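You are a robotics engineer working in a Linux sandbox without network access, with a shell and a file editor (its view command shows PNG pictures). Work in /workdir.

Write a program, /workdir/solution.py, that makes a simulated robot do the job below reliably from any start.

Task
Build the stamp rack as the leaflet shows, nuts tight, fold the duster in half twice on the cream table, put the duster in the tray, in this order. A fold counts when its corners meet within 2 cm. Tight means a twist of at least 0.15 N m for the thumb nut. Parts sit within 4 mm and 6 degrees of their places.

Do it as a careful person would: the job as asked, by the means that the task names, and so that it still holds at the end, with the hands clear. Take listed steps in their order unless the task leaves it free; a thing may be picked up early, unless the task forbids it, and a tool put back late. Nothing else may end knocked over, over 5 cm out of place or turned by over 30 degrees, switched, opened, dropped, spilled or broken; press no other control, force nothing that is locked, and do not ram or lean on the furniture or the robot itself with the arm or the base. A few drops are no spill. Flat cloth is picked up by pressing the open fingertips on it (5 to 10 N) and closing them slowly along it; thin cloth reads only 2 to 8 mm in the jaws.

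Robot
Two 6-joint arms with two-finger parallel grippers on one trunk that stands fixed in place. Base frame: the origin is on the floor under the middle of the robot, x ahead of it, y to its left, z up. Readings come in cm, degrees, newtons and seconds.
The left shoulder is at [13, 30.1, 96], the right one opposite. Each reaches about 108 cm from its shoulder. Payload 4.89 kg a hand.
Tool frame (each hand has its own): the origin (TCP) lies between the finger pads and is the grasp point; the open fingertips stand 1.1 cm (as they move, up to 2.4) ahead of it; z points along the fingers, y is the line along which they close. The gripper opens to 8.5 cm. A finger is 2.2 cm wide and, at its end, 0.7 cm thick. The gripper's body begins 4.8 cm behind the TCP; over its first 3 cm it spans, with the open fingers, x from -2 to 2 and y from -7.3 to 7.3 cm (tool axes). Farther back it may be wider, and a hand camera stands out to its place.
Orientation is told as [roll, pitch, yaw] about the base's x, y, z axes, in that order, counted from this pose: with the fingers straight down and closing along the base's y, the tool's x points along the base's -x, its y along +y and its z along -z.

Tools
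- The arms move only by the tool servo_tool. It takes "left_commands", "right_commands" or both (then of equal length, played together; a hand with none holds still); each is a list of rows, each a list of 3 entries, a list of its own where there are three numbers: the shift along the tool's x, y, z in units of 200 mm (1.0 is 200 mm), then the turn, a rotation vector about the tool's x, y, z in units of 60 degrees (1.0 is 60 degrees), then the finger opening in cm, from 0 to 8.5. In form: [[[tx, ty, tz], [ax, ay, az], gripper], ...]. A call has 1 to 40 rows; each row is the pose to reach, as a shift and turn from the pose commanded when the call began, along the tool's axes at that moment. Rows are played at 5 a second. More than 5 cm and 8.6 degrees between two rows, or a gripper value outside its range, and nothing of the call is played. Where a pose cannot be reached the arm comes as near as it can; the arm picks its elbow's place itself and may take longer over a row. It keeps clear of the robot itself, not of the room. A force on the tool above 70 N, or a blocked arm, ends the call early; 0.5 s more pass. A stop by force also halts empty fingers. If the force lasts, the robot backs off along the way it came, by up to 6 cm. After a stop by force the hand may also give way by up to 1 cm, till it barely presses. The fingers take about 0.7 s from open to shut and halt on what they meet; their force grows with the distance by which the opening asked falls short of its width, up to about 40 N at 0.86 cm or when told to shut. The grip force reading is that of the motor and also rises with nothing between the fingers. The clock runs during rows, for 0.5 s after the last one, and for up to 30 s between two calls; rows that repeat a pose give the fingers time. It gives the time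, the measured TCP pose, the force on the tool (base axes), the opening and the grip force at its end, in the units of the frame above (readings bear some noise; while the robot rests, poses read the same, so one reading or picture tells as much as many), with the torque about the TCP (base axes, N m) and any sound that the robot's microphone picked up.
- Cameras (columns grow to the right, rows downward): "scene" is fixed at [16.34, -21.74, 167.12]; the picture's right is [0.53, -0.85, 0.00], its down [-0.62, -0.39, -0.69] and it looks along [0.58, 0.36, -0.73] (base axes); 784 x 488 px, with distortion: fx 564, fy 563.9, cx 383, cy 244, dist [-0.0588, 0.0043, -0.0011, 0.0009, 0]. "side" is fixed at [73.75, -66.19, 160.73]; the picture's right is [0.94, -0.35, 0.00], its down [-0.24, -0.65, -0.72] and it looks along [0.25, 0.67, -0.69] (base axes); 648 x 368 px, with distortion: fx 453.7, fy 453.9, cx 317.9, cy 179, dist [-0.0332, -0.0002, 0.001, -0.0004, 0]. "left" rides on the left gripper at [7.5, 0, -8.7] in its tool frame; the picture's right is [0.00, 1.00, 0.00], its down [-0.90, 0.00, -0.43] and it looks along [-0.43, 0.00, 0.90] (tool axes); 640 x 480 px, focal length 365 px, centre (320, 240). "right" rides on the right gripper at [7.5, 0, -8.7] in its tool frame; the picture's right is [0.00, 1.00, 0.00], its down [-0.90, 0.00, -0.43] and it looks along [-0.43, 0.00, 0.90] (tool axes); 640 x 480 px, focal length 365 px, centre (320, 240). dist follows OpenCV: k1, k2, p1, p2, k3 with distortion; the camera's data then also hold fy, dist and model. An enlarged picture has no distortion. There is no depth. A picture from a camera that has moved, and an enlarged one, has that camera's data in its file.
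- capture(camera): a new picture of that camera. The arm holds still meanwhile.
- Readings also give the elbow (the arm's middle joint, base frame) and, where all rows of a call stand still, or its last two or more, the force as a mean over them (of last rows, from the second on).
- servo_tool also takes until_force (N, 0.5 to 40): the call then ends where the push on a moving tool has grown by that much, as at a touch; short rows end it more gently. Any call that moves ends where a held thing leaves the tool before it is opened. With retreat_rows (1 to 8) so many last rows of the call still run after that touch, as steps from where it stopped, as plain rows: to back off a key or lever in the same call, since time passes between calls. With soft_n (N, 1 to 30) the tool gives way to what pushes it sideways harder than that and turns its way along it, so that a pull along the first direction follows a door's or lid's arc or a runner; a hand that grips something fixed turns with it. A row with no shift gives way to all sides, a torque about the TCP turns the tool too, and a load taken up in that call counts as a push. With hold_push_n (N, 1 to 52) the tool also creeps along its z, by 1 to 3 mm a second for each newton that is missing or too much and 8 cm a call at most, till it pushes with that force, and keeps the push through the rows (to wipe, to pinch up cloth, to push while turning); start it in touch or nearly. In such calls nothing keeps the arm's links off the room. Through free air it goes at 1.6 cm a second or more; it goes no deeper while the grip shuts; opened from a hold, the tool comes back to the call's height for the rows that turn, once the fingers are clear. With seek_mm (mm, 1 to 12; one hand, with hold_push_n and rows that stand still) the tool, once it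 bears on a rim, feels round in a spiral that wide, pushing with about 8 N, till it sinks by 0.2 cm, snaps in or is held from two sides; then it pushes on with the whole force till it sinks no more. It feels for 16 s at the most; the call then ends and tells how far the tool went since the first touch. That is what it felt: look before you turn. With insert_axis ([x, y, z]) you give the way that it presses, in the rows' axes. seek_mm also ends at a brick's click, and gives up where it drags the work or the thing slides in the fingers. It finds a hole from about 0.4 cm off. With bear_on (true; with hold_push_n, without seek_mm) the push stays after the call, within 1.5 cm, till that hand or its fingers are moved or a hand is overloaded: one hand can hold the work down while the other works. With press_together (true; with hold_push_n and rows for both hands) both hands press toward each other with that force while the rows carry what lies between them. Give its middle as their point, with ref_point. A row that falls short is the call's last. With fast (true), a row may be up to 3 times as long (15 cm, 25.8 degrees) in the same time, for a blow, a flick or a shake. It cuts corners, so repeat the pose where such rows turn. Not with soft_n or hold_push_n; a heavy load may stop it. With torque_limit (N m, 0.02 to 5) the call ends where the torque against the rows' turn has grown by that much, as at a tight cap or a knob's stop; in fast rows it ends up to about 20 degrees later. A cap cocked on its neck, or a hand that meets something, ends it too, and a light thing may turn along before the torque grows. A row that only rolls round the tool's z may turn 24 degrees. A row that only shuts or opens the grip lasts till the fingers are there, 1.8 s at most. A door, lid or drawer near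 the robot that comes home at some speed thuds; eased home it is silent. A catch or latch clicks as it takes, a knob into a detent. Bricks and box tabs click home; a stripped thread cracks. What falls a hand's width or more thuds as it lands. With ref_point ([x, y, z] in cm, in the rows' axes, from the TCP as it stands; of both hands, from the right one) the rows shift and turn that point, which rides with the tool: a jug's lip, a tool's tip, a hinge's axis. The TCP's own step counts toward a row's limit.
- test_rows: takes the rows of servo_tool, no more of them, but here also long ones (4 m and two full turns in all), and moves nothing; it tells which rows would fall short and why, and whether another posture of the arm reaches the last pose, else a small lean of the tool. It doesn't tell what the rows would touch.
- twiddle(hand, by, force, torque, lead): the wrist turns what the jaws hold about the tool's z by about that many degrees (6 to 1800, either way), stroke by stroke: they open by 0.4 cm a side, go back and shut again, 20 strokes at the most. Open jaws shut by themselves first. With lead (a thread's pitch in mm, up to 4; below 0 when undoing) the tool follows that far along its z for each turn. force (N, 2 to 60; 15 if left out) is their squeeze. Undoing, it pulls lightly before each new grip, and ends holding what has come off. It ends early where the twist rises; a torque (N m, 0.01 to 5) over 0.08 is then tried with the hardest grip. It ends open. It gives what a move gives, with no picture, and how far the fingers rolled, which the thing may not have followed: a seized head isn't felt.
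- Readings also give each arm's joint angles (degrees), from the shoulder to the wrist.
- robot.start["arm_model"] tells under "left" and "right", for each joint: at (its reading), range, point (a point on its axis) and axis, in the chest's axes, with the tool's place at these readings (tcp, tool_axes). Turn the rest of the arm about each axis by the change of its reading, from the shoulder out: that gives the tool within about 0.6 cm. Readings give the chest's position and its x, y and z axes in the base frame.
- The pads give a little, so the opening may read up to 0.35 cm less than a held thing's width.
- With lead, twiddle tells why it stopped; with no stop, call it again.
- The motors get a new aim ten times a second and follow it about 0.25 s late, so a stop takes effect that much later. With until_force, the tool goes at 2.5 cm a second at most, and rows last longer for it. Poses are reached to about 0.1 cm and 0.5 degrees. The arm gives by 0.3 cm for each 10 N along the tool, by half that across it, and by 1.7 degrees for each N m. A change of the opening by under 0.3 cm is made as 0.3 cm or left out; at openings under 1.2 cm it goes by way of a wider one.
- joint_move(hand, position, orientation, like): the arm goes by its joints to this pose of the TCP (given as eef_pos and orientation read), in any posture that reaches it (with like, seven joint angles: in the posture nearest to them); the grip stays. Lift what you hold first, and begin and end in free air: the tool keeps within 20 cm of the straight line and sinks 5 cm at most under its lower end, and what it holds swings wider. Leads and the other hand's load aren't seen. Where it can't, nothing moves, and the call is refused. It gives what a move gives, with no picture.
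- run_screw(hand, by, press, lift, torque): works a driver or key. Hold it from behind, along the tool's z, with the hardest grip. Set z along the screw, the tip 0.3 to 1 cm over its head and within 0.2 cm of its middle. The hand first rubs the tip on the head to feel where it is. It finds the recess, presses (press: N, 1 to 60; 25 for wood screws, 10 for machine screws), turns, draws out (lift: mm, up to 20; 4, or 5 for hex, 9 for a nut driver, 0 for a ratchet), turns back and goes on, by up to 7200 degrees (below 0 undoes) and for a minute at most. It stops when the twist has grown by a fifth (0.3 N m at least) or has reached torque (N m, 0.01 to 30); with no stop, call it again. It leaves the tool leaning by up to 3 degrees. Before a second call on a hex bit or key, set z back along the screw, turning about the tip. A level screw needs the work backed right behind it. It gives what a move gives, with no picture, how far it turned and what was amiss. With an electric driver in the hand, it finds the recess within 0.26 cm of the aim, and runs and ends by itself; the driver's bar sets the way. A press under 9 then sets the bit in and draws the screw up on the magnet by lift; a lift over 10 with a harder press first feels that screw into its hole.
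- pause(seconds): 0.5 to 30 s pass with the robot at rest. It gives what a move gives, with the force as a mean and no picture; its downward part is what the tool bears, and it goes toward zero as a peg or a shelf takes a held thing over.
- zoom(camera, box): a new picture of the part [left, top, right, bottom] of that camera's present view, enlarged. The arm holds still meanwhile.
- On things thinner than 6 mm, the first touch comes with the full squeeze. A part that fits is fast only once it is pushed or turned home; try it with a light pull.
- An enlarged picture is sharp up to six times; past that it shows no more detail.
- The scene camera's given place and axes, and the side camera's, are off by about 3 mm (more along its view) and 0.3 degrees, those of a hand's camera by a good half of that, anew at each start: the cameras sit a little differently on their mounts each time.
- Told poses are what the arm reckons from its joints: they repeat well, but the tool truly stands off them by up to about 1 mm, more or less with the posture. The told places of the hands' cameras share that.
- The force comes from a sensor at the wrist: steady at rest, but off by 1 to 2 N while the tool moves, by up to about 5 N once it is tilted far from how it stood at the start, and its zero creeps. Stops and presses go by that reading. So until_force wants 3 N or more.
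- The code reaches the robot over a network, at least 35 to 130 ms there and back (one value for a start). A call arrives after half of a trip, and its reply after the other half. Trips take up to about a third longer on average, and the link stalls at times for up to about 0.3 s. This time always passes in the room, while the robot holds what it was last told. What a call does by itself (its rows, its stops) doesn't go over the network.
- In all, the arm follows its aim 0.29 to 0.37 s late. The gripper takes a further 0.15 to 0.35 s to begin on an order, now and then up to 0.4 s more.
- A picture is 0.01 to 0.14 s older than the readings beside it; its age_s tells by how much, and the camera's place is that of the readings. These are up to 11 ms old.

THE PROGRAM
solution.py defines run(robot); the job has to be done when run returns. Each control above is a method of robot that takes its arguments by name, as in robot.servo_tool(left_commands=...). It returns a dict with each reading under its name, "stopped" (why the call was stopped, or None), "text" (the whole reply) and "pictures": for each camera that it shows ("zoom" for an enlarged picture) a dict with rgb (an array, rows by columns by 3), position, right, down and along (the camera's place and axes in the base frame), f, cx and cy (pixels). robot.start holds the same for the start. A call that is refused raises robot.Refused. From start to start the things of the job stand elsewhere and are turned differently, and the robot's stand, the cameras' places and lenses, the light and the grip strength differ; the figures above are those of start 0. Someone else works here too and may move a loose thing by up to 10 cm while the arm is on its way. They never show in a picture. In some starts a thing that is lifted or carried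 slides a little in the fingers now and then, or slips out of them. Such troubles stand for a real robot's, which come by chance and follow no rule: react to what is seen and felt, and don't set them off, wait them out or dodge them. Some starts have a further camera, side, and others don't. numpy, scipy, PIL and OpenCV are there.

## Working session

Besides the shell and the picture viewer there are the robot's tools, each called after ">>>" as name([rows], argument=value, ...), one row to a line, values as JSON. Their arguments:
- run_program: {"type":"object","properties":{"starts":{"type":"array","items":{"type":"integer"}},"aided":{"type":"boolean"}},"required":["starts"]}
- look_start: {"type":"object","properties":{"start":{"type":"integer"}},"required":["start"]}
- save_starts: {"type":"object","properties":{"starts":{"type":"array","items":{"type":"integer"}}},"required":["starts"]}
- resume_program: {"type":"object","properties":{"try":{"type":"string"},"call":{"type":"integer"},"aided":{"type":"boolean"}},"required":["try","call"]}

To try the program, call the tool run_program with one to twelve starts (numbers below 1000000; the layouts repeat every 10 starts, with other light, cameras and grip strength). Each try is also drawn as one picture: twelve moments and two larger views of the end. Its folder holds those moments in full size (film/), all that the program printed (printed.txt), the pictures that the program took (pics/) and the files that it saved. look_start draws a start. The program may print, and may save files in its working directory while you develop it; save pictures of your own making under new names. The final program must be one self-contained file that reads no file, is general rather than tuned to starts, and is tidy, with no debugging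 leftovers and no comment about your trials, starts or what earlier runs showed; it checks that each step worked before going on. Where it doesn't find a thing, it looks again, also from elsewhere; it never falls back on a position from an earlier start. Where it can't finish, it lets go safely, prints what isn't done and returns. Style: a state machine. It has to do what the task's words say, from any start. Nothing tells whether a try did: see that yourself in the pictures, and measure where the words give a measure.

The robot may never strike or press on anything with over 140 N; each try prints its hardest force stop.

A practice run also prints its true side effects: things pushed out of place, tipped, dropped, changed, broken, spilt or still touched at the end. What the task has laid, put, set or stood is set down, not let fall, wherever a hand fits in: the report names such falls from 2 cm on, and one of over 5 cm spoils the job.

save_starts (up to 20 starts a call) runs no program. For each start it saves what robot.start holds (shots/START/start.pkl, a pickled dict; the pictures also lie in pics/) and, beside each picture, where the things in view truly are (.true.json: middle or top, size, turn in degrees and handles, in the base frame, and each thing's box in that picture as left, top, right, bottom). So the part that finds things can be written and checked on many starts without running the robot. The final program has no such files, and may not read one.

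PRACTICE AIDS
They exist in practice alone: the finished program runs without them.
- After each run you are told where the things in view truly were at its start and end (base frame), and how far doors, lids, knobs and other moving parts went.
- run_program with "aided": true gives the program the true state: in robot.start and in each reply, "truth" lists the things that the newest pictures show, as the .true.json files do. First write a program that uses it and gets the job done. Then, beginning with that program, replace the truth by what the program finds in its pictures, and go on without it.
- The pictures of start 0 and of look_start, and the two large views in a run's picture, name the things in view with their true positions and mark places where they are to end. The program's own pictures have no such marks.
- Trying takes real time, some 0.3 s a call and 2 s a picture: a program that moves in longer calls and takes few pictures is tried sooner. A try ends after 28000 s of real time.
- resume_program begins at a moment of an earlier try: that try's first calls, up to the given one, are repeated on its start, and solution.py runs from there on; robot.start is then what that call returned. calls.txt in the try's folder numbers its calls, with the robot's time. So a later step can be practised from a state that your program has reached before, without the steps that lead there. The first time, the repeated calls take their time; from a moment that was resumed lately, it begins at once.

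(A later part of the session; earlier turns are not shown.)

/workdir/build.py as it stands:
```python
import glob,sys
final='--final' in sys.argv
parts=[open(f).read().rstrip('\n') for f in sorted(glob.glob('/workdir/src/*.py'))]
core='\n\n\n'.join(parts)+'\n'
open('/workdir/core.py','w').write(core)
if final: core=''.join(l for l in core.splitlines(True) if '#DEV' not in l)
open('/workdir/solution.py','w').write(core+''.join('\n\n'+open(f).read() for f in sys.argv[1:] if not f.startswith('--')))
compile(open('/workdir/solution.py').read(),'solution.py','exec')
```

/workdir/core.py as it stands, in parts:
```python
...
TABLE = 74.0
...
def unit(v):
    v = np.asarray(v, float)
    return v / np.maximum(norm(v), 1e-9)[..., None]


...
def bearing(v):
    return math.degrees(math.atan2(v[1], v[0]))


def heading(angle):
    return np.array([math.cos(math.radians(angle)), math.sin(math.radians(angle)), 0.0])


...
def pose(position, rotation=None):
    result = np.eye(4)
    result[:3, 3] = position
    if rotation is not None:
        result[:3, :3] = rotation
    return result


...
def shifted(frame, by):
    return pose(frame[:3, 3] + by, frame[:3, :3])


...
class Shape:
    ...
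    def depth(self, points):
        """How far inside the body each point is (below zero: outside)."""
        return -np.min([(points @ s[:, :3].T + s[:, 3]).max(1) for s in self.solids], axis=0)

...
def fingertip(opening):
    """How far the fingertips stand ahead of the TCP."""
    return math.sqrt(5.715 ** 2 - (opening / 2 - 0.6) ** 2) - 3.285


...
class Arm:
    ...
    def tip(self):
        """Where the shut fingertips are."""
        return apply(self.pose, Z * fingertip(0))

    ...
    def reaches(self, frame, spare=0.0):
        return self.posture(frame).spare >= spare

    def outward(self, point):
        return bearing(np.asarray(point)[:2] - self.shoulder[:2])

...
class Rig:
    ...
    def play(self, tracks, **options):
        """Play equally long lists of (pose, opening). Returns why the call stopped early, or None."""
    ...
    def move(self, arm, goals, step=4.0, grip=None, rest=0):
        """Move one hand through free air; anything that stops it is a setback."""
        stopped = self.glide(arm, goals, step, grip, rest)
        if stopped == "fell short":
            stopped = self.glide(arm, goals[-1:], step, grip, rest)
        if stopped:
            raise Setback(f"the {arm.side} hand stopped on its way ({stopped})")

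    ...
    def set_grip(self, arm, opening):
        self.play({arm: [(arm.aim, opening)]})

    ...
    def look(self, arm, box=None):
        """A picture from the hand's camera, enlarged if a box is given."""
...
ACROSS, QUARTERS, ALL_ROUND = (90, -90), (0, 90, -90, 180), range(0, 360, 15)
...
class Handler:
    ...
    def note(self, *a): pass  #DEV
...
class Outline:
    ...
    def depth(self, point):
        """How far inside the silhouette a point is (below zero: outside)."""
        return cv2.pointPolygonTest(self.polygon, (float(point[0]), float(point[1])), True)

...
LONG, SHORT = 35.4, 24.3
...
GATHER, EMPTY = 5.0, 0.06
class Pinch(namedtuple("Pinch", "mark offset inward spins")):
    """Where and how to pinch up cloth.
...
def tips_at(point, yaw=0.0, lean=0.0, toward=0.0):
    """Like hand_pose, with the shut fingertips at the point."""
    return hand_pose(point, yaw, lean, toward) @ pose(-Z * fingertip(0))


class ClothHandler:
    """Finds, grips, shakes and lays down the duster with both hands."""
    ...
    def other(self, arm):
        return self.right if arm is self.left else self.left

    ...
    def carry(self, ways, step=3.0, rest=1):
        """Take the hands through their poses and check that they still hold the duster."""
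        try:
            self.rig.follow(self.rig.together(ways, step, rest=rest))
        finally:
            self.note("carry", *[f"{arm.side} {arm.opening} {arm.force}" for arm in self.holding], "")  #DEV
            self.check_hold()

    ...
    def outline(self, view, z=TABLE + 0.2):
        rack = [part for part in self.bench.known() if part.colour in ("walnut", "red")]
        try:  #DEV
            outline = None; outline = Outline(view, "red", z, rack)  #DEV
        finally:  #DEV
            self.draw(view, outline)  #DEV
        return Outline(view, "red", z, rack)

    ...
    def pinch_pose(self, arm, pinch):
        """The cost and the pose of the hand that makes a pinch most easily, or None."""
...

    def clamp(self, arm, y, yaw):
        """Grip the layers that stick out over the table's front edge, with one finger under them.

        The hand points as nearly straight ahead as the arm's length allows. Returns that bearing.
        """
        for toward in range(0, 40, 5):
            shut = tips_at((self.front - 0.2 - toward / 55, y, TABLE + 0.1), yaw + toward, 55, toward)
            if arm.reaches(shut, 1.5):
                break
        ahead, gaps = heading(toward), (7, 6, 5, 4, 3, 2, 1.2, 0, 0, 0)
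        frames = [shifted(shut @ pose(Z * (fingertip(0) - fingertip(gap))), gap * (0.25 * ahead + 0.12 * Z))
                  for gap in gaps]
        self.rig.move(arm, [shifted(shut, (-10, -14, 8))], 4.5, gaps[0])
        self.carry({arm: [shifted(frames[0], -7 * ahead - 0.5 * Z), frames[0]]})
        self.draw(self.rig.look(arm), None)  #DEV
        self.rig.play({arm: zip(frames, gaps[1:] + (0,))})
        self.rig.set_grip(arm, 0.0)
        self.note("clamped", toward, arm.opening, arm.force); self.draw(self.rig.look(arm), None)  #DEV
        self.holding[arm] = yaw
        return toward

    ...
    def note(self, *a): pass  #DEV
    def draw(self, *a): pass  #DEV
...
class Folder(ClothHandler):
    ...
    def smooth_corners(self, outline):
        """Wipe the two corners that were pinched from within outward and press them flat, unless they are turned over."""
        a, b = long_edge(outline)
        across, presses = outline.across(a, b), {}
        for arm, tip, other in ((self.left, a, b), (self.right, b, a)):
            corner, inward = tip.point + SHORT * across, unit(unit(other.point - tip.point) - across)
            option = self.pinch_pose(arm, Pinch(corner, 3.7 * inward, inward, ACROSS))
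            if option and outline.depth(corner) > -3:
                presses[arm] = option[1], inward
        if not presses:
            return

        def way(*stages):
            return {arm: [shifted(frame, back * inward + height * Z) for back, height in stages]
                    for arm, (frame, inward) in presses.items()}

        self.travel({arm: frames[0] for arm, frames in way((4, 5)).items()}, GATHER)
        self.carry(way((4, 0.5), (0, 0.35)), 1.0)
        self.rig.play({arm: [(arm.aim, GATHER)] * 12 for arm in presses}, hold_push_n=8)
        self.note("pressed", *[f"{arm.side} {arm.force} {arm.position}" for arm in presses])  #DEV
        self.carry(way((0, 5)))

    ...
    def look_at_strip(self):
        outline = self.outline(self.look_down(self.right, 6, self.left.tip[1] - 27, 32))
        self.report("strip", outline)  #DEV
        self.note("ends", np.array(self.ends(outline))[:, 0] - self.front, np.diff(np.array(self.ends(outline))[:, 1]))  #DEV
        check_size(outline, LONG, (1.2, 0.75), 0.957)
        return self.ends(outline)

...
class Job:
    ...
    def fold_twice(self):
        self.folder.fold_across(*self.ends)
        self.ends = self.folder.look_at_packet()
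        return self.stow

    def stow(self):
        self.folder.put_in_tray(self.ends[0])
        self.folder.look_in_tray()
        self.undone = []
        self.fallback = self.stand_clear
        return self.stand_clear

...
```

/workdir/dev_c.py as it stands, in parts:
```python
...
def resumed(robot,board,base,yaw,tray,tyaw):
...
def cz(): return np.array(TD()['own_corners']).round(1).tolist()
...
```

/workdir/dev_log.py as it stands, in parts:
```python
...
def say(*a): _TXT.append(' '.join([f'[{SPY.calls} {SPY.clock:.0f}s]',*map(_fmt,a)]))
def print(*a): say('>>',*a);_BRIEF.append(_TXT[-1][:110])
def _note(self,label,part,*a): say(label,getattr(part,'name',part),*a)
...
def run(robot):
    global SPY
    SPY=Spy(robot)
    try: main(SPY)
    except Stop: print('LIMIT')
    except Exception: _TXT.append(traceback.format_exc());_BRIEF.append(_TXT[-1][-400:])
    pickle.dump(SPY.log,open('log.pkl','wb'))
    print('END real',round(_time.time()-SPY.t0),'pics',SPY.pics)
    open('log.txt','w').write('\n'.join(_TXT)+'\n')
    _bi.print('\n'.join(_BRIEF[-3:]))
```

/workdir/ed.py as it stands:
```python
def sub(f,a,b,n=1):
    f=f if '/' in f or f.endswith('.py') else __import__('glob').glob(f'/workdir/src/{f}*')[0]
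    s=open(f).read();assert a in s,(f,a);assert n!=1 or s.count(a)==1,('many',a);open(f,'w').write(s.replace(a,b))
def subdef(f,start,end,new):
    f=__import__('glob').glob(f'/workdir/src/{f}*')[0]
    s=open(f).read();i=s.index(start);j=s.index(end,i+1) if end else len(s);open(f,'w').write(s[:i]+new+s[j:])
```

```bash
cd /workdir && export PYTHONPATH=$PYTHONPATH:/workdir && cat > tmp/e.py <<'E'
from ed import *
subdef('80','    def clamp(self','        self.draw(self.rig.look(arm), None)  #DEV\n        self.rig.play({arm: zip','''    def clamp(self, arm, y, yaw):
        """Grip the layers that stick out over the table's front edge; the lower finger first strokes them up and outward.

        The hand points as nearly straight ahead as the arm's length allows. Returns that bearing.
        """
        for toward in range(0, 40, 5):
            shut = tips_at((self.front - 0.2 - toward / 55, y, TABLE + 0.1), yaw + toward, 55, toward)
            if arm.reaches(shut, 1.5):
                break
        ahead, gaps = heading(toward), (7, 6, 5, 4, 3, 2, 1.2, 0, 0, 0)
        frames = [shifted(shut @ pose(Z * (fingertip(0) - fingertip(gap))), gap * (0.2 * ahead + 0.3 * Z))
                  for gap in gaps]
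        stroke = [shifted(frames[0], x * ahead + z * Z) for x, z in ((-6.5, -2.6), (0.6, -2.2), (0.6, -1.0), (0, 0))]
        self.rig.move(arm, [shifted(shut, (-10, -14, 8))], 4.5, gaps[0])
        self.carry({arm: stroke[:2]})
        self.draw(self.rig.look(arm), None)  #DEV
        self.carry({arm: stroke[2:]}, 0.4)
''')
sub('85','''            corner, inward = tip.point + SHORT * across, unit(unit(other.point - tip.point) - across)
            option = self.pinch_pose(arm, Pinch(corner, 3.7 * inward, inward, ACROSS))
            if option and outline.depth(corner) > -3:
                presses[arm] = option[1], inward
''','''            corner, along = tip.point + SHORT * across, unit(other.point - tip.point)
            for inward in unit([along - across, 2.5 * along - across, along]):
                option = self.pinch_pose(arm, Pinch(corner, 0.85 * (along - across) + GATHER / 2 * inward, inward, ACROSS))
                if option and outline.depth(corner) > -3:
                    presses.setdefault(arm, (option[1], inward))
''')
E
python3 tmp/e.py; grep "front\|STATE\|] tray" runs/050_start177/log.txt | head -3;grep "front\|STATE\|] tray" runs/050_start176/log.txt | head -3; sed -n 137,141p runs/050_start177/calls.txt
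cat > dev_t.py <<'E'
def main(robot):
    t=robot.start['clock']
    if abs(t-296)<6: J=resumed(robot,(74.5,60),(90.5,51.5),-3,(80,-9.5),3);J.folder.front=58.55
    F=J.folder
    J.ends=F.look_at_strip();J.fold_twice();J.stow()
E
python3 build.py dev_log.py dev_c.py dev_t.py
```

```text
[18 23s] STATE [74.5764428292806, 60.01801460105395, 74.0] [91.04218670797498, 51.81250102159546, 74.0] -3.21
[20 28s] front 58.53
[22 31s] tray [79.66 -9.48 76.  ] 3.00 0.99
[18 24s] STATE [74.51381360553881, 54.85351859252591, 74.0] [92.40923296924984, 40.14899186231557, 74.0] 12.96
[20 29s] front 58.46
[22 32s] tray [ 78.22 -15.    76.  ] -12.00 1.00
137 289.5 s servo_tool
138 292.4 s servo_tool
139 293.9 s servo_tool
140 297.8 s servo_tool
141 297.9 s capture
```

>>> resume_program(try="050_start177", call=140, aided=true)

```text
start 177: the program ran to its end; ended at 320 s after 12 calls; force stops 0; side effects: duster is still touched; picture: runs/051_start177/film.png
truly, at the start (base frame, cm): stamp rack base middle [91.1, 51.8, 75.1], turned -93.0 degrees; small ink pad middle [90.8, 69.1, 74.8], turned -94.0 degrees; rack post middle [81.5, 69.0, 80.0], turned -90.0 degrees; rack post middle [81.5, 51.0, 80.0], turned -90.0 degrees; slotted bar middle [67.5, 60.0, 76.9], turned -90.0 degrees; round stamp middle [80.5, 60.0, 78.5], turned -90.0 degrees; round stamp middle [61.3, 59.9, 76.9], turned 66.0 degrees; round stamp middle [80.5, 64.6, 78.5], turned -90.0 degrees; thumb nut middle [93.1, 76.1, 74.7], turned 141.0 degrees; thumb nut middle [82.5, 54.9, 76.3], turned 74.0 degrees; stamp knob middle [78.8, 43.3, 75.1], turned 36.0 degrees; stamp knob middle [74.0, 60.0, 76.7], turned 90.0 degrees; stamp knob middle [77.8, 77.2, 75.1], turned -104.0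 degrees; duster middle [85.2, 24.9, 75.8], its own corners [[79.4, 17.8, 74.1], [76.5, 26.5, 74.6], [91.5, 30.0, 74.1], [90.5, 14.0, 74.1]], 33% lying open; cream table top [98.5, 29.0, 74.0], turned -90.0 degrees; duster tray top [80.0, -9.5, 74.4], turned -87.0 degrees
truly, at the end (base frame, cm): stamp rack base middle [91.1, 51.8, 75.1], turned -93.0 degrees; small ink pad middle [90.8, 69.1, 74.8], turned -94.0 degrees; rack post middle [81.5, 69.0, 80.0], turned -90.0 degrees; rack post middle [81.5, 51.0, 80.0], turned -90.0 degrees; slotted bar middle [67.5, 60.0, 76.9], turned -90.0 degrees; round stamp middle [80.5, 60.0, 78.5], turned -90.0 degrees; round stamp middle [61.3, 59.9, 76.9], turned 66.0 degrees; round stamp middle [80.5, 64.6, 78.5], turned -90.0 degrees; thumb nut middle [93.1, 76.1, 74.7], turned 141.0 degrees; thumb nut middle [82.5, 54.9, 76.3], turned 74.0 degrees; stamp knob middle [66.5, 84.1, 75.1], turned 33.0 degrees; stamp knob middle [74.0, 60.0, 76.7], turned 90.0 degrees; stamp knob middle [77.8, 77.2, 75.1], turned -104.0 degrees; duster middle [63.5, 18.3, 75.2], its own corners [[57.5, 15.1, 80.0], [57.1, 8.2, 73.8], [57.6, 8.1, 73.9], [60.1, 18.2, 78.3]], 29% lying open; cream table top [98.5, 29.0, 74.0], turned -90.0 degrees; duster tray top [80.0, -9.5, 74.4], turned -87.0 degrees
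[2 300s] >> strip 423 35.9x12.5 [ 0.6  1.9 35.2 35.3 35.3 35.4]
, in fold_twice
    self.folder.fold_across(*self.ends)
    ~~~~~~~~~~~~~~~~~~~~~~~^^^^^^^^^^^^
  File "solution.py", line 2673, in fold_across
    self.check_layers(right, 2)
    ~~~~~~~~~~~~~~~~~^^^^^^^^^^
  File "solution.py", line 2209, in check_layers
    raise Setback("not all of the duster's corners are in the fingers")
<run_path>.Setback: not all of the duster's corners are in the fingers

[12 320s] >> END real 45 pics 4
```

```bash
cd /workdir; grep "#\|clamped\|>>\|!!" runs/051_start177/log.txt | cut -c1-150
```

```text
[2 300s] #0 area 423 35.9x12.5 ([[56.6, 42.5, 73.9], [57.8, 7.3, 74.0], [58.4, 7.2, 74.1], [58.0, 42.6, 72.6]], 0.49)
[2 300s] >> strip 423 35.9x12.5 [ 0.6  1.9 35.2 35.3 35.3 35.4]
[5 306s] #1 - ([[56.6, 42.5, 73.9], [57.8, 7.3, 74.0], [58.4, 7.2, 74.1], [58.0, 42.6, 72.6]], 0.49)
[7 308s] #2 - ([[56.6, 42.5, 75.0], [57.8, 7.3, 74.0], [58.4, 7.2, 74.1], [57.6, 42.4, 73.2]], 0.49)
[9 312s] clamped 5 0.45 [ 5.3 -1.3  2. ]
[10 312s] #3 - ([[56.4, 42.1, 75.7], [57.6, 7.7, 74.0], [58.1, 7.7, 74.1], [59.5, 40.9, 74.0]], 0.5)
[12 320s] >> END real 45 pics 4
```

```bash
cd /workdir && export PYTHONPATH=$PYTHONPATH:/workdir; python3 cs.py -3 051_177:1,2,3
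```

```text
(no output)
```

View /workdir/tmp/a.png

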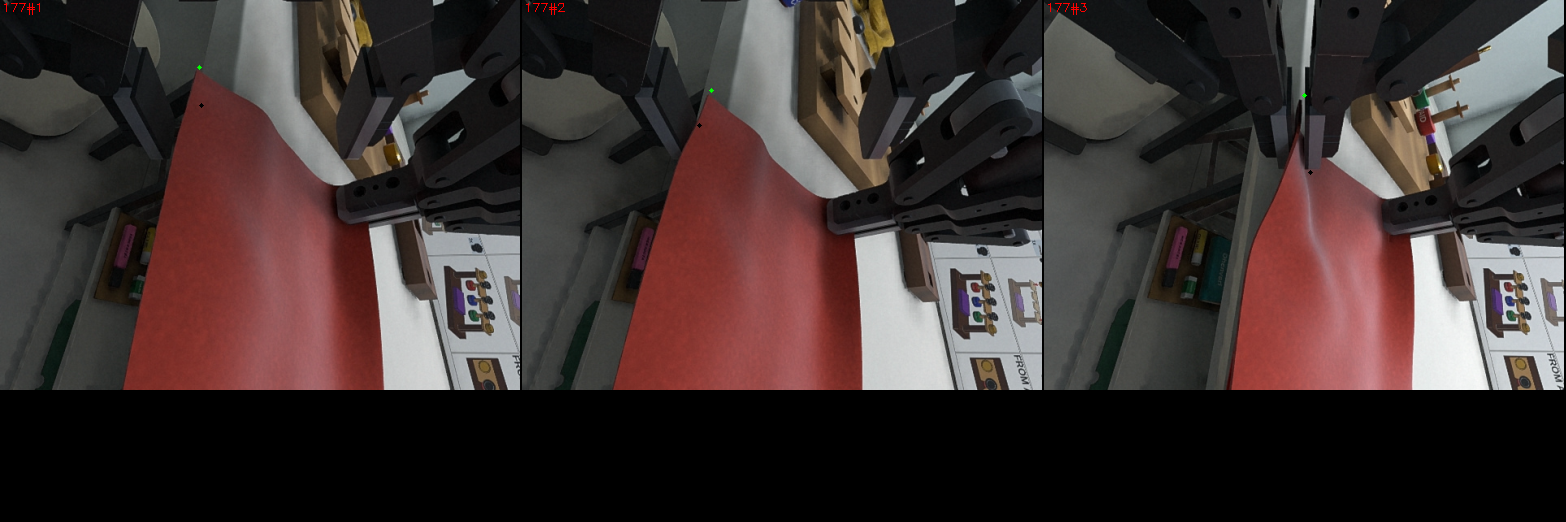

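```bash
cd /workdir && export PYTHONPATH=$PYTHONPATH:/workdir && cat > dev_t.py <<'E'
V=dict(lean=55,dy=0.0,sweep=2.0)
def clamp(self, arm, y, yaw):
    P=V if yaw>0 else dict(lean=55,dy=0,sweep=0)
    for toward in range(0, 40, 5):
        shut = tips_at((self.front - 0.2 - toward / 55, y+P['dy'], TABLE + 0.1), yaw + toward, P['lean'], toward)
        if arm.reaches(shut, 1.5): break
    ahead, gaps = heading(toward), (7, 6, 5, 4, 3, 2, 1.2, 0, 0, 0)
    frames = [shifted(shut @ pose(Z * (fingertip(0) - fingertip(gap))), gap * (0.25 * ahead + 0.12 * Z - Y*P['sweep']/7)+gap/2*((np.cos(np.radians(P['lean']))-.574)*ahead+(np.sin(np.radians(P['lean']))-.819)*Z)) for gap in gaps]
    self.rig.move(arm, [shifted(shut, (-10, -14, 8))], 4.5, gaps[0])
    self.carry({arm: [shifted(frames[0], -7 * ahead - 0.5 * Z), frames[0]]})
    self.draw(self.rig.look(arm), None)
    self.rig.play({arm: zip(frames, gaps[1:] + (0,))})
    self.rig.set_grip(arm, 0.0)
    self.note("clamped", toward, arm.opening, arm.force); self.draw(self.rig.look(arm), None)
    print('cl',cz(),arm.opening)
    self.holding[arm] = yaw
    return toward
ClothHandler.clamp=clamp
def main(robot):
    t=robot.start['clock']
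    if abs(t-296)<6: J=resumed(robot,(74.5,60),(90.5,51.5),-3,(80,-9.5),3);J.folder.front=58.53
    else: J=resumed(robot,(74.5,54.9),(92.4,40.1),13,(78.2,-15),-12);J.folder.front=58.46
    F=J.folder
    J.ends=F.look_at_strip();J.fold_twice();J.stow()
E
sed -i 's/_BRIEF\[-3:\]/_BRIEF[-6:]/; s/_TXT\[-1\]\[:110\]/_TXT[-1][:125]/' dev_log.py; python3 build.py dev_log.py dev_c.py dev_t.py
```

```text
(no output)
```

>>> resume_program(try="050_start177", call=140, aided=true)

```text
start 177: the program ran to its end; ended at 369 s after 35 calls; force stops 0; side effects: none; picture: runs/052_start177/film.png
truly, at the start (base frame, cm): stamp rack base middle [91.1, 51.8, 75.1], turned -93.0 degrees; small ink pad middle [90.8, 69.1, 74.8], turned -94.0 degrees; rack post middle [81.5, 69.0, 80.0], turned -90.0 degrees; rack post middle [81.5, 51.0, 80.0], turned -90.0 degrees; slotted bar middle [67.5, 60.0, 76.9], turned -90.0 degrees; round stamp middle [80.5, 60.0, 78.5], turned -90.0 degrees; round stamp middle [61.3, 59.9, 76.9], turned 66.0 degrees; round stamp middle [80.5, 64.6, 78.5], turned -90.0 degrees; thumb nut middle [93.1, 76.1, 74.7], turned 141.0 degrees; thumb nut middle [82.5, 54.9, 76.3], turned 74.0 degrees; stamp knob middle [78.8, 43.3, 75.1], turned 36.0 degrees; stamp knob middle [74.0, 60.0, 76.7], turned 90.0 degrees; stamp knob middle [77.8, 77.2, 75.1], turned -104.0 degrees; duster middle [85.2, 24.9, 75.8], its own corners [[79.4, 17.8, 74.1], [76.5, 26.5, 74.6], [91.5, 30.0, 74.1], [90.5, 14.0, 74.1]], 33% lying open; cream table top [98.5, 29.0, 74.0], turned -90.0 degrees; duster tray top [80.0, -9.5, 74.4], turned -87.0 degrees
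truly, at the end (base frame, cm): stamp rack base middle [91.1, 51.8, 75.1], turned -93.0 degrees; small ink pad middle [90.8, 69.1, 74.8], turned -94.0 degrees; rack post middle [81.5, 69.0, 80.0], turned -90.0 degrees; rack post middle [81.5, 51.0, 80.0], turned -90.0 degrees; slotted bar middle [67.5, 60.0, 76.9], turned -90.0 degrees; round stamp middle [80.5, 60.0, 78.5], turned -90.0 degrees; round stamp middle [61.3, 59.9, 76.9], turned 66.0 degrees; round stamp middle [80.5, 64.6, 78.5], turned -90.0 degrees; thumb nut middle [93.1, 76.1, 74.7], turned 141.0 degrees; thumb nut middle [82.5, 54.9, 76.3], turned 74.0 degrees; stamp knob middle [66.5, 84.1, 75.1], turned 33.0 degrees; stamp knob middle [74.0, 60.0, 76.7], turned 90.0 degrees; stamp knob middle [77.8, 77.2, 75.1], turned -104.0 degrees; duster middle [82.5, -8.2, 74.8], its own corners [[78.8, -17.8, 74.6], [77.6, -16.6, 74.6], [77.7, -16.2, 74.5], [78.5, -17.4, 75.7]], 27% lying open; cream table top [98.5, 29.0, 74.0], turned -90.0 degrees; duster tray top [80.0, -9.5, 74.4], turned -87.0 degrees
[2 300s] >> strip 423 35.9x12.5 [ 0.6  1.9 35.2 35.3 35.3 35.4]
[8 310s] >> cl [[56.4, 43.6, 75.8], [57.1, 8.7, 73.2], [57.4, 9.0, 73.1], [57.7, 42.4, 74.9]] 0.32
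[18 334s] >> packet 216 18.2x12.8 [0.6 1.5 1.9 2.2 2.5 2.7]
[26 348s] >> cl [[57.7, 6.4, 75.0], [56.9, 7.6, 75.5], [57.3, 8.2, 75.2], [57.0, 6.8, 75.5]] 0.49
[35 369s] >> tray 217 18.1x12.7 [0.4 1.2 1.6 1.7 1.9 1.9]
[35 369s] >> END real 136 pics 11
```

```bash
cd /workdir && sed -i '1s/.*/V=dict(lean=72,dy=0.3,sweep=0.0)/' dev_t.py; python3 build.py dev_log.py dev_c.py dev_t.py
```

```text
(no output)
```

>>> resume_program(try="050_start177", call=140, aided=true)

```text
start 177: the program ran to its end; ended at 319 s after 10 calls; force stops 0; side effects: duster is still touched; picture: runs/053_start177/film.png
truly, at the start (base frame, cm): stamp rack base middle [91.1, 51.8, 75.1], turned -93.0 degrees; small ink pad middle [90.8, 69.1, 74.8], turned -94.0 degrees; rack post middle [81.5, 69.0, 80.0], turned -90.0 degrees; rack post middle [81.5, 51.0, 80.0], turned -90.0 degrees; slotted bar middle [67.5, 60.0, 76.9], turned -90.0 degrees; round stamp middle [80.5, 60.0, 78.5], turned -90.0 degrees; round stamp middle [61.3, 59.9, 76.9], turned 66.0 degrees; round stamp middle [80.5, 64.6, 78.5], turned -90.0 degrees; thumb nut middle [93.1, 76.1, 74.7], turned 141.0 degrees; thumb nut middle [82.5, 54.9, 76.3], turned 74.0 degrees; stamp knob middle [78.8, 43.3, 75.1], turned 36.0 degrees; stamp knob middle [74.0, 60.0, 76.7], turned 90.0 degrees; stamp knob middle [77.8, 77.2, 75.1], turned -104.0 degrees; duster middle [85.2, 24.9, 75.8], its own corners [[79.4, 17.8, 74.1], [76.5, 26.5, 74.6], [91.5, 30.0, 74.1], [90.5, 14.0, 74.1]], 33% lying open; cream table top [98.5, 29.0, 74.0], turned -90.0 degrees; duster tray top [80.0, -9.5, 74.4], turned -87.0 degrees
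truly, at the end (base frame, cm): stamp rack base middle [91.1, 51.8, 75.1], turned -93.0 degrees; small ink pad middle [90.8, 69.1, 74.8], turned -94.0 degrees; rack post middle [81.5, 69.0, 80.0], turned -90.0 degrees; rack post middle [81.5, 51.0, 80.0], turned -90.0 degrees; slotted bar middle [67.5, 60.0, 76.9], turned -90.0 degrees; round stamp middle [80.5, 60.0, 78.5], turned -90.0 degrees; round stamp middle [61.3, 59.9, 76.9], turned 66.0 degrees; round stamp middle [80.5, 64.6, 78.5], turned -90.0 degrees; thumb nut middle [93.1, 76.1, 74.7], turned 141.0 degrees; thumb nut middle [82.5, 54.9, 76.3], turned 74.0 degrees; stamp knob middle [66.5, 84.1, 75.1], turned 33.0 degrees; stamp knob middle [74.0, 60.0, 76.7], turned 90.0 degrees; stamp knob middle [77.8, 77.2, 75.1], turned -104.0 degrees; duster middle [63.7, 18.2, 75.1], its own corners [[57.6, 14.9, 79.6], [57.0, 8.2, 73.7], [57.5, 8.3, 73.6], [58.9, 18.2, 75.7]], 29% lying open; cream table top [98.5, 29.0, 74.0], turned -90.0 degrees; duster tray top [80.0, -9.5, 74.4], turned -87.0 degrees
[2 300s] >> strip 423 35.9x12.5 [ 0.6  1.9 35.2 35.3 35.3 35.4]
[8 310s] >> cl [[56.3, 42.0, 74.7], [57.6, 7.6, 74.1], [58.0, 7.8, 74.1], [58.1, 42.5, 74.1]] 0.28
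, in fold_twice
    self.folder.fold_across(*self.ends)
    ~~~~~~~~~~~~~~~~~~~~~~~^^^^^^^^^^^^
  File "solution.py", line 2673, in fold_across
    self.check_layers(right, 2)
    ~~~~~~~~~~~~~~~~~^^^^^^^^^^
  File "solution.py", line 2209, in check_layers
    raise Setback("not all of the duster's corners are in the fingers")
<run_path>.Setback: not all of the duster's corners are in the fingers

[10 319s] >> END real 71 pics 3
```

```bash
cd /workdir; ls; wc -l src/*; diff tmp/src047/80_cloth.py src/80_cloth.py
```

```text
build.py
core.py
cs.py
dev.py
dev_a.py
dev_c.py
dev_e1.py
dev_e2.py
dev_e3.py
dev_e4.py
dev_e5.py
dev_f.py
dev_f1.py
dev_f2.py
dev_f3.py
dev_g.py
dev_h.py
dev_log.py
dev_t.py
ed.py
exp1.py
last.sh
lib0.py
mont.py
pick.py
pics
runs
seq.py
sh.py
shots
show_truth.py
solution.py
src
start0
tmp
v.sh
vis.py
    29 src/00_head.py
   109 src/10_geom.py
   196 src/15_shapes.py
   278 src/20_arm.py
   259 src/30_vision.py
   202 src/40_bench.py
   296 src/50_plan.py
   266 src/60_handling.py
   330 src/70_rack.py
   121 src/75_outline.py
   338 src/80_cloth.py
   271 src/85_fold.py
   193 src/90_job.py
  2888 total
34,35c34,35
< def tip_pinch(tip):
<     return Pinch(tip.point, 3.2 * tip.inward, tip.inward, (0, 180))
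---
> def tip_pinch(tip, inset=3.2):
>     return Pinch(tip.point, inset * tip.inward, tip.inward, (0, 180))
77c77
<         ways = {}
---
>         ways, rightmost = {}, min([self.lane[0], *(goal[1, 3] - 15 for goal in goals.values())])
79c79
<             y = self.lane[1] + 8 if arm is self.left else self.lane[0] - 20
---
>             y = self.lane[1] + 8 if arm is self.left else rightmost - 20
195c195
<         """Grip the layers that stick out over the table's front edge, with one finger under them.
---
>         """Grip the layers that stick out over the table's front edge; the lower finger first strokes them up and outward.
204c204
<         frames = [shifted(shut @ pose(Z * (fingertip(0) - fingertip(gap))), gap * (0.25 * ahead + 0.12 * Z))
---
>         frames = [shifted(shut @ pose(Z * (fingertip(0) - fingertip(gap))), gap * (0.2 * ahead + 0.3 * Z))
205a206
>         stroke = [shifted(frames[0], x * ahead + z * Z) for x, z in ((-6.5, -2.6), (0.6, -2.2), (0.6, -1.0), (0, 0))]
207c208,210
<         self.carry({arm: [shifted(frames[0], -7 * ahead - 0.5 * Z), frames[0]]})
---
>         self.carry({arm: stroke[:2]})
>         self.draw(self.rig.look(arm), None)  #DEV
>         self.carry({arm: stroke[2:]}, 0.4)
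310a314,320
>     def step_aside(self, arm):
>         """Take an empty hand away from the other one; before the table's edge it passes low, under the other arm."""
>         back, rise = arm.aim @ pose(-6 * Z), 14
>         if back[0, 3] < self.front - 3:
>             back[2, 3], rise = TABLE + 5, 0
>         self.rig.glide(arm, [arm.drawn_in(back), arm.drawn_in(shifted(back, (0, (25 - rise / 2) * self.side(arm), rise)))])
> 
315c325
<         for arm in self.arms:
---
>         for arm in (self.right, self.left):
317,318c327
<                 back = arm.aim @ pose(-6 * Z)
<                 self.rig.glide(arm, [back, arm.drawn_in(shifted(back, 14 * self.side(arm) * Y + 14 * Z))])
---
>                 self.step_aside(arm)
```

```bash
cd /workdir; cat src/80_cloth.py
```

```text
# ---------------------------------------------------------------- handling cloth

LONG, SHORT = 35.4, 24.3
# The opening with which the fingers begin a pinch, and the most that they read when shut on nothing.
GATHER, EMPTY = 5.0, 0.06


class Pinch(namedtuple("Pinch", "mark offset inward spins")):
    """Where and how to pinch up cloth.

    mark: a tip of the outline; offset: from there to the middle between the open fingertips; inward: the direction
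    toward the rest of the cloth; spins: the yaws that the hand may take, counted from that direction.
    """

    @property
    def point(self):
        return self.mark + self.offset

    @property
    def scoops(self):
        """Whether the outer finger pushes the cloth's edge up against the inner one, which stays where it is."""
        return self.spins == ACROSS

    def drift(self, closing):
        """How the hand moves while the fingers close by so much."""
        return self.inward * closing / 2 * self.scoops


def thickness(layers):
    """The least that the jaws read on so many layers of the duster."""
    return 0.085 + 0.065 * layers


def tip_pinch(tip, inset=3.2):
    return Pinch(tip.point, inset * tip.inward, tip.inward, (0, 180))


def corner_pinch(tip):
    return Pinch(tip.point, 0.5 * tip.inward, tip.inward, ACROSS)


def tips_at(point, yaw=0.0, lean=0.0, toward=0.0):
    """Like hand_pose, with the shut fingertips at the point."""
    return hand_pose(point, yaw, lean, toward) @ pose(-Z * fingertip(0))


class ClothHandler:
    """Finds, grips, shakes and lays down the duster with both hands."""

    def __init__(self, rig, bench):
        self.rig, self.bench = rig, bench
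        self.left, self.right = self.arms = rig.left, rig.right
        self.tray = Part("tray", "blue")
        self.front = None
        # For each hand that holds the duster, its yaw while the duster hangs between the two.
        self.holding = {}

    @property
    def lane(self):
        """The right and left end of the free stretch of table between the tray and the board."""
        left = self.bench.board.cloud[:, 1].min()
        return max(left - 46, -999 if self.tray.pose is None else self.tray.cloud[:, 1].max()), left

    @property
    def span(self):
        """The distance between the fingertips of the two hands."""
        return norm(self.left.tip - self.right.tip)

    def side(self, arm):
        return 1 if arm is self.left else -1

    def other(self, arm):
        return self.right if arm is self.left else self.left

    def travel(self, goals, opening):
        """Take empty hands to their poses, over the rack's height; an idle hand gets out of the way."""
        ways, rightmost = {}, min([self.lane[0], *(goal[1, 3] - 15 for goal in goals.values())])
        for arm in filter(lambda arm: arm not in self.holding, self.arms):
            y = self.lane[1] + 8 if arm is self.left else rightmost - 20
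            goal = goals.get(arm, hand_pose((self.front - 1, y, TABLE + 24)))
            height = max(min(arm.aim[2, 3], goal[2, 3]), TABLE + 18)
            ends = [shifted(end, Z * max(height - end[2, 3], 0)) for end in (arm.aim, goal)]
            far = norm((goal[:3, 3] - arm.aim[:3, 3])[:2]) > 6
            ways[arm] = [arm.drawn_in(frame) for frame in (ends if far else [arm.aim, goal]) + [goal]]
        self.rig.follow(self.rig.together(ways, 4.5, opening, rest=1))

    def carry(self, ways, step=3.0, rest=1):
        """Take the hands through their poses and check that they still hold the duster."""
        try:
            self.rig.follow(self.rig.together(ways, step, rest=rest))
        finally:
            self.note("carry", *[f"{arm.side} {arm.opening} {arm.force}" for arm in self.holding], "")  #DEV
            self.check_hold()

    def check_hold(self):
        held = {arm: yaw for arm, yaw in self.holding.items() if arm.opening > EMPTY}
        if len(held) < len(self.holding):
            self.holding = held
            raise Slipped("the duster is not in the fingers")

    def check_layers(self, arm, count):
        if arm.opening < thickness(count):
            raise Setback("not all of the duster's corners are in the fingers")

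    def outline(self, view, z=TABLE + 0.2):
        rack = [part for part in self.bench.known() if part.colour in ("walnut", "red")]
        try:  #DEV
            outline = None; outline = Outline(view, "red", z, rack)  #DEV
        finally:  #DEV
            self.draw(view, outline)  #DEV
        return Outline(view, "red", z, rack)

    def look_down(self, arm, x, y, height):
        """A picture from above a place, which is so far beyond the table's front edge."""
        self.travel({arm: hand_pose((self.front + x, y, TABLE + height))}, WIDE)
        return self.rig.look(arm)

    def find_front(self):
        """Measure where the table's front edge is."""
        self.front, y = self.bench.limits[0][0], np.mean(self.lane)
        self.front = table_edge(self.look_down(self.left, 6, y, 30), (self.front, y))
        self.note("front", self.front)  #DEV

    def find_tray(self):
        """Look for the tray to the right of the lane, from several places if need be."""
        for y in self.bench.board.middle[1] - np.array([70, 84, 56]):
            with suppress(Setback):
                return self.update_tray(self.look_down(self.right, 16, y, 44), level((self.front + 20, y, TABLE)), 0.4)
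        raise Setback("the tray is nowhere to be found")

    def update_tray(self, view, guess, share):
        """Find the tray in a view that shows at least some share of it. Returns how far it is from the guess."""
        frame, shown = find_square(view, "blue", TRAY_SIDE, shifted(guess, TRAY_RIM * Z), 20)
        self.note("tray", frame[:3, 3], bearing(frame[:3, 0]), shown); self.draw(view, None)  #DEV
        if shown < share:
            raise Setback("the tray is not in sight")
        self.tray.pose = shifted(frame, -TRAY_RIM * Z)
        self.bench.fixtures = [self.tray]
        return norm(apply(self.tray.pose, self.tray.shape.hull) - apply(guess, self.tray.shape.hull)).max()

    def pinch_pose(self, arm, pinch):
        """The cost and the pose of the hand that makes a pinch most easily, or None."""
        pressing = [pinch.inward] if pinch.scoops else [cross(Z, pinch.inward), cross(pinch.inward, Z)]
        if min(pinch.point[0] + GATHER / 2 * finger[0] for finger in pressing) < self.front + 0.5:
            return None
        planner, space, options, inward = Planner(self.bench, arm), Space(self.bench), [], bearing(pinch.inward)
        for spin, slant in itertools.product(pinch.spins, (0, 12, -12, 24, -24, 36, -36)):
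            frame = hand_pose(pinch.point, inward + spin, 1.3 * pinch.scoops, inward) @ pose(0, turn(Y * slant))
            frame = frame @ pose((0.75 * np.sign(slant), 0, -fingertip(GATHER)))
            way = [shifted(frame, by) for by in (0.6 * Z, 0.6 * Z + pinch.drift(GATHER), 7 * Z)]
            strains = [planner.strain(at) for at in way]
            if None not in strains and all(space.admits_hand(arm, at, GATHER, 0.5) for at in way):
                options.append((max(strains) + abs(slant) / 2, frame))
        return min(options, key=lambda option: option[0], default=None)

    def can_make(self, pinches):
        return bool(pinches) and all(self.pinch_pose(arm, pinch) for arm, pinch in pinches.items())

    def pinch_poses(self, pinches):
        if not self.can_make(pinches):
            raise Setback("the hand cannot get at the duster there")
        return {arm: self.pinch_pose(arm, pinch)[1] for arm, pinch in pinches.items()}

    def pinch(self, pinches):
        """Press the open fingertips on the cloth and close them slowly along it."""
        frames = self.pinch_poses(pinches)
        self.carry({arm: [shifted(frame, 1.5 * Z)] for arm, frame in frames.items()}, 2.5, 0)
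        self.rig.play(self.rig.together({arm: [shifted(frame, -0.2 * Z)] for arm, frame in frames.items()}, 0.45),
                      until_force=6)
        self.note("touch", *[f"{arm.side} {arm.force} {arm.torque} {arm.position - frames[arm][:3, 3]} {lean_and_yaw(arm.pose)[0]}" for arm in pinches])  #DEV
        for _ in range(4):
            tracks = {}
            for arm, pinch in pinches.items():
                first = min(arm.opening, GATHER)
                gaps = [first] * 5 + list(np.linspace(first, 1.3 * (first > 1.3), 10)) + [0.0] * 6
                tracks[arm] = [(shifted(arm.aim, pinch.drift(first - gap))
                                @ pose(Z * (fingertip(first) - fingertip(gap))), order)
                               for gap, order in zip(gaps, gaps[1:] + [0.0])]
            if not self.rig.play(tracks, hold_push_n=8):
                break
        self.note("pinched", *[f"{arm.side} {arm.opening} {arm.force} {arm.position} {norm(lean_and_yaw(arm.aim)[0]):.0f}" for arm in pinches])  #DEV
        for arm, pinch in pinches.items():
            spin = wrap(lean_and_yaw(arm.aim)[1] - bearing(pinch.inward))
            self.holding[arm] = spin if pinch.scoops else spin - 90 * self.side(arm)
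        self.carry({arm: [shifted(arm.aim, 2.0 * Z + 0.6 * pinch.inward)] for arm, pinch in pinches.items()}, 1.0)

    def hover(self, pinches, within):
        """Go over the pinches. Returns them as set right by a look from close by."""
        height = max(7.0, *(norm(pinch.offset) - 3 for pinch in pinches.values()))
        self.travel({arm: shifted(frame, height * Z) for arm, frame in self.pinch_poses(pinches).items()}, GATHER)
        return {arm: pinch._replace(mark=self.outline(self.rig.look(arm)).tip_near(pinch.mark, within).point)
                for arm, pinch in pinches.items()}

    def clamp(self, arm, y, yaw):
        """Grip the layers that stick out over the table's front edge; the lower finger first strokes them up and outward.

        The hand points as nearly straight ahead as the arm's length allows. Returns that bearing.
        """
        for toward in range(0, 40, 5):
            shut = tips_at((self.front - 0.2 - toward / 55, y, TABLE + 0.1), yaw + toward, 55, toward)
            if arm.reaches(shut, 1.5):
                break
        ahead, gaps = heading(toward), (7, 6, 5, 4, 3, 2, 1.2, 0, 0, 0)
        frames = [shifted(shut @ pose(Z * (fingertip(0) - fingertip(gap))), gap * (0.2 * ahead + 0.3 * Z))
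                  for gap in gaps]
        stroke = [shifted(frames[0], x * ahead + z * Z) for x, z in ((-6.5, -2.6), (0.6, -2.2), (0.6, -1.0), (0, 0))]
        self.rig.move(arm, [shifted(shut, (-10, -14, 8))], 4.5, gaps[0])
        self.carry({arm: stroke[:2]})
        self.draw(self.rig.look(arm), None)  #DEV
        self.carry({arm: stroke[2:]}, 0.4)
        self.draw(self.rig.look(arm), None)  #DEV
        self.rig.play({arm: zip(frames, gaps[1:] + (0,))})
        self.rig.set_grip(arm, 0.0)
        self.note("clamped", toward, arm.opening, arm.force); self.draw(self.rig.look(arm), None)  #DEV
        self.holding[arm] = yaw
        return toward

    def catch(self, arm, bite):
        """Grip the duster so far above its lowest tip while it hangs from the other hand. Returns whether that worked."""
        top = self.other(arm).tip
        tip, views = at_height(top, TABLE + 37), []
        toward = arm.outward(tip) + 8 * self.side(arm)
        for yaw in (toward, toward - 15, toward + 15):
            eye = at_height(tip - 24 * heading(yaw), max(tip[2] - 2, TABLE + 14))
            self.travel({arm: hand_pose(eye, yaw, 65, yaw) @ pose(-CAMERA)}, WIDE)
            self.check_hold()
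            views.append(self.rig.look(arm))
            self.draw(views[-1], None)  #DEV
            tip = lowest_point(views[1:] or views, "red", tip)
        way = [hand_pose(tip + bite * Z - back * heading(toward), toward, 80, toward) for back in (9.0, 1.1 - bite / 3)]
        free = all(arm.reaches(frame) and Space(self.bench).admits_hand(arm, frame, WIDE, 0.5) for frame in way)
        if not free or norm((tip - top)[:2]) > 12.5:
            return False
        self.carry({arm: way}, 2.5, 2)
        self.rig.set_grip(arm, 0.0)
        self.note("caught", arm.opening, self.span)  #DEV
        if arm.opening <= EMPTY:
            self.rig.move(arm, way[:1], grip=WIDE)
            return False
        self.holding[arm] = -90 * self.side(arm)
        return True

    def let_go(self, *arms):
        """Open these hands, or all that hold the duster, and draw them back."""
        arms = arms or list(self.holding)
        self.holding = {arm: yaw for arm, yaw in self.holding.items() if arm not in arms}
        self.watch(arms)  #DEV
        self.rig.play({arm: [(arm.aim, gap) for gap in (1.3, 1.5, 2.9, 4.4, 5.8, 5.8)] for arm in arms})
        self.watch(arms)  #DEV
        self.carry({arm: [arm.drawn_in(arm.aim @ pose(-6 * Z))] for arm in arms}, 2.0, 0)

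    def slip_off(self, arm, opening, *shifts):
        """Open a hand a little and draw it off the cloth's edge."""
        del self.holding[arm]
        self.rig.set_grip(arm, opening)
        self.carry({arm: [arm.drawn_in(shifted(arm.aim, shift)) for shift in shifts]}, 1.5, 0)

    def reaching(self, arm, point, yaw=None, spare=1.0, least=0):
        """The pose with the shut fingertips at a point, leant outward by the least angle that the arm's length allows."""
        yaw = self.holding[arm] if yaw is None else yaw
        for lean, twist in itertools.product(range(least, 80, 5), (0, 15, -15)):
            frame = tips_at(point, yaw + twist, lean, arm.outward(point))
            if arm.reaches(frame, spare):
                break
        return frame

    def shake(self, arm):
        """Swing a hand to and fro, so that folds fall out of what hangs from it."""
        shifts = (7, 7, -7, -7) * 3 + (0,) * 4
        self.rig.play({arm: [(shifted(arm.aim, shift * Y), 0.0) for shift in shifts]}, fast=True)

    def abreast(self, x, height, span, skew=0.0, lean=0):
        """The poses of both hands side by side over the lane, so far beyond the table's front edge.

        The right hand is ahead by the skew; the lean keeps the left gripper's body back from the rack.
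        """
        middle = np.array([self.front + x, min(np.mean(self.lane), self.lane[1] - span / 2 - 3), TABLE + height])
        return {self.left: self.reaching(self.left, middle + span / 2 * Y, least=lean),
                self.right: self.reaching(self.right, middle - span / 2 * Y + skew * X)}

    def carry_both(self, stages, step=3.0, rest=1):
        self.carry({arm: [stage[arm] for stage in stages] for arm in self.arms}, step, rest)

    def stretch(self, height, widest):
        """Lift the duster between both hands and draw it just taut. Returns the hands' distance."""
        raised = {arm: arm.drawn_in(shifted(arm.aim, Z * max(TABLE + 10 - arm.tip[2], 0))) for arm in self.arms}
        self.carry_both([raised, self.abreast(15, height, max(self.span - 2.5, 21))], 4.0)
        apart = {arm: [frame] for arm, frame in self.abreast(15, height, widest).items()}
        self.rig.play(self.rig.together(apart, 0.25), until_force=4)
        self.check_hold()
        pull = max(self.right.force[1] - self.left.force[1], 0) / 2
        span = self.span - min(pull / 6, 1.5)
        self.note("taut", self.span, pull, span)  #DEV
        self.carry_both([self.abreast(15, height, span - 0.6)], rest=0)
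        return span

    def draw_on(self, span, farthest, skew=0.0):
        """Draw what hangs between the hands over the table's front edge, which wipes it smooth, and lay it down.

        The hands go so many cm beyond the edge, or as far as the rack and the tray leave room for them.
        """
        space, ends = Space(self.bench), [farthest, *np.arange(farthest - 0.5, 15, -0.5)]
        for last, low, lean in itertools.product(ends, (1.2, 2.8), (0, 10, 20)):
            if all(space.admits_hand(arm, shifted(frame, up * Z), GATHER + 0.8, 0.7) for up in (0, 3, 6)
                   for arm, frame in self.abreast(last, low, span, skew, lean).items()):
                break
        else:
            raise Setback("there is no room to lay the duster down")
        self.note("last", last, low, lean)  #DEV
        way = (-11, self.left.tip[2] - TABLE - 1), (-11, 13), (-5.5, 7)
        self.carry_both([self.abreast(x, height, span) for x, height in way], 3.5, 0)
        self.carry_both([self.abreast(x, height, span, skew, lean) for x, height in ((last - 5, 4), (last, low))], 2.0)

    def step_aside(self, arm):
        """Take an empty hand away from the other one; before the table's edge it passes low, under the other arm."""
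        back, rise = arm.aim @ pose(-6 * Z), 14
        if back[0, 3] < self.front - 3:
            back[2, 3], rise = TABLE + 5, 0
        self.rig.glide(arm, [arm.drawn_in(back), arm.drawn_in(shifted(back, (0, (25 - rise / 2) * self.side(arm), rise)))])

    def set_down(self):
        """Lift whatever the hands hold, lay it on the lane well clear of the table's edge, and let go."""
        if len(self.holding) > 1:
            self.let_go(self.right)
        for arm in (self.right, self.left):
            if arm not in self.holding and self.span < 30:
                self.step_aside(arm)
        self.travel({}, WIDE)
        for arm in list(self.holding):
            way = [(self.front + x, np.mean(self.lane), TABLE + z) for x, z in ((14, 44), (16, 20), (24, 3))]
            raised = at_height(arm.tip, max(arm.tip[2], TABLE + 12))
            self.carry({arm: [self.reaching(arm, point) for point in [raised, *way]]})
            self.let_go()

    def note(self, *a): pass  #DEV
    def draw(self, *a): pass  #DEV
    def probe(self, *a): pass  #DEV
    def watch(self, *a): pass  #DEV
```

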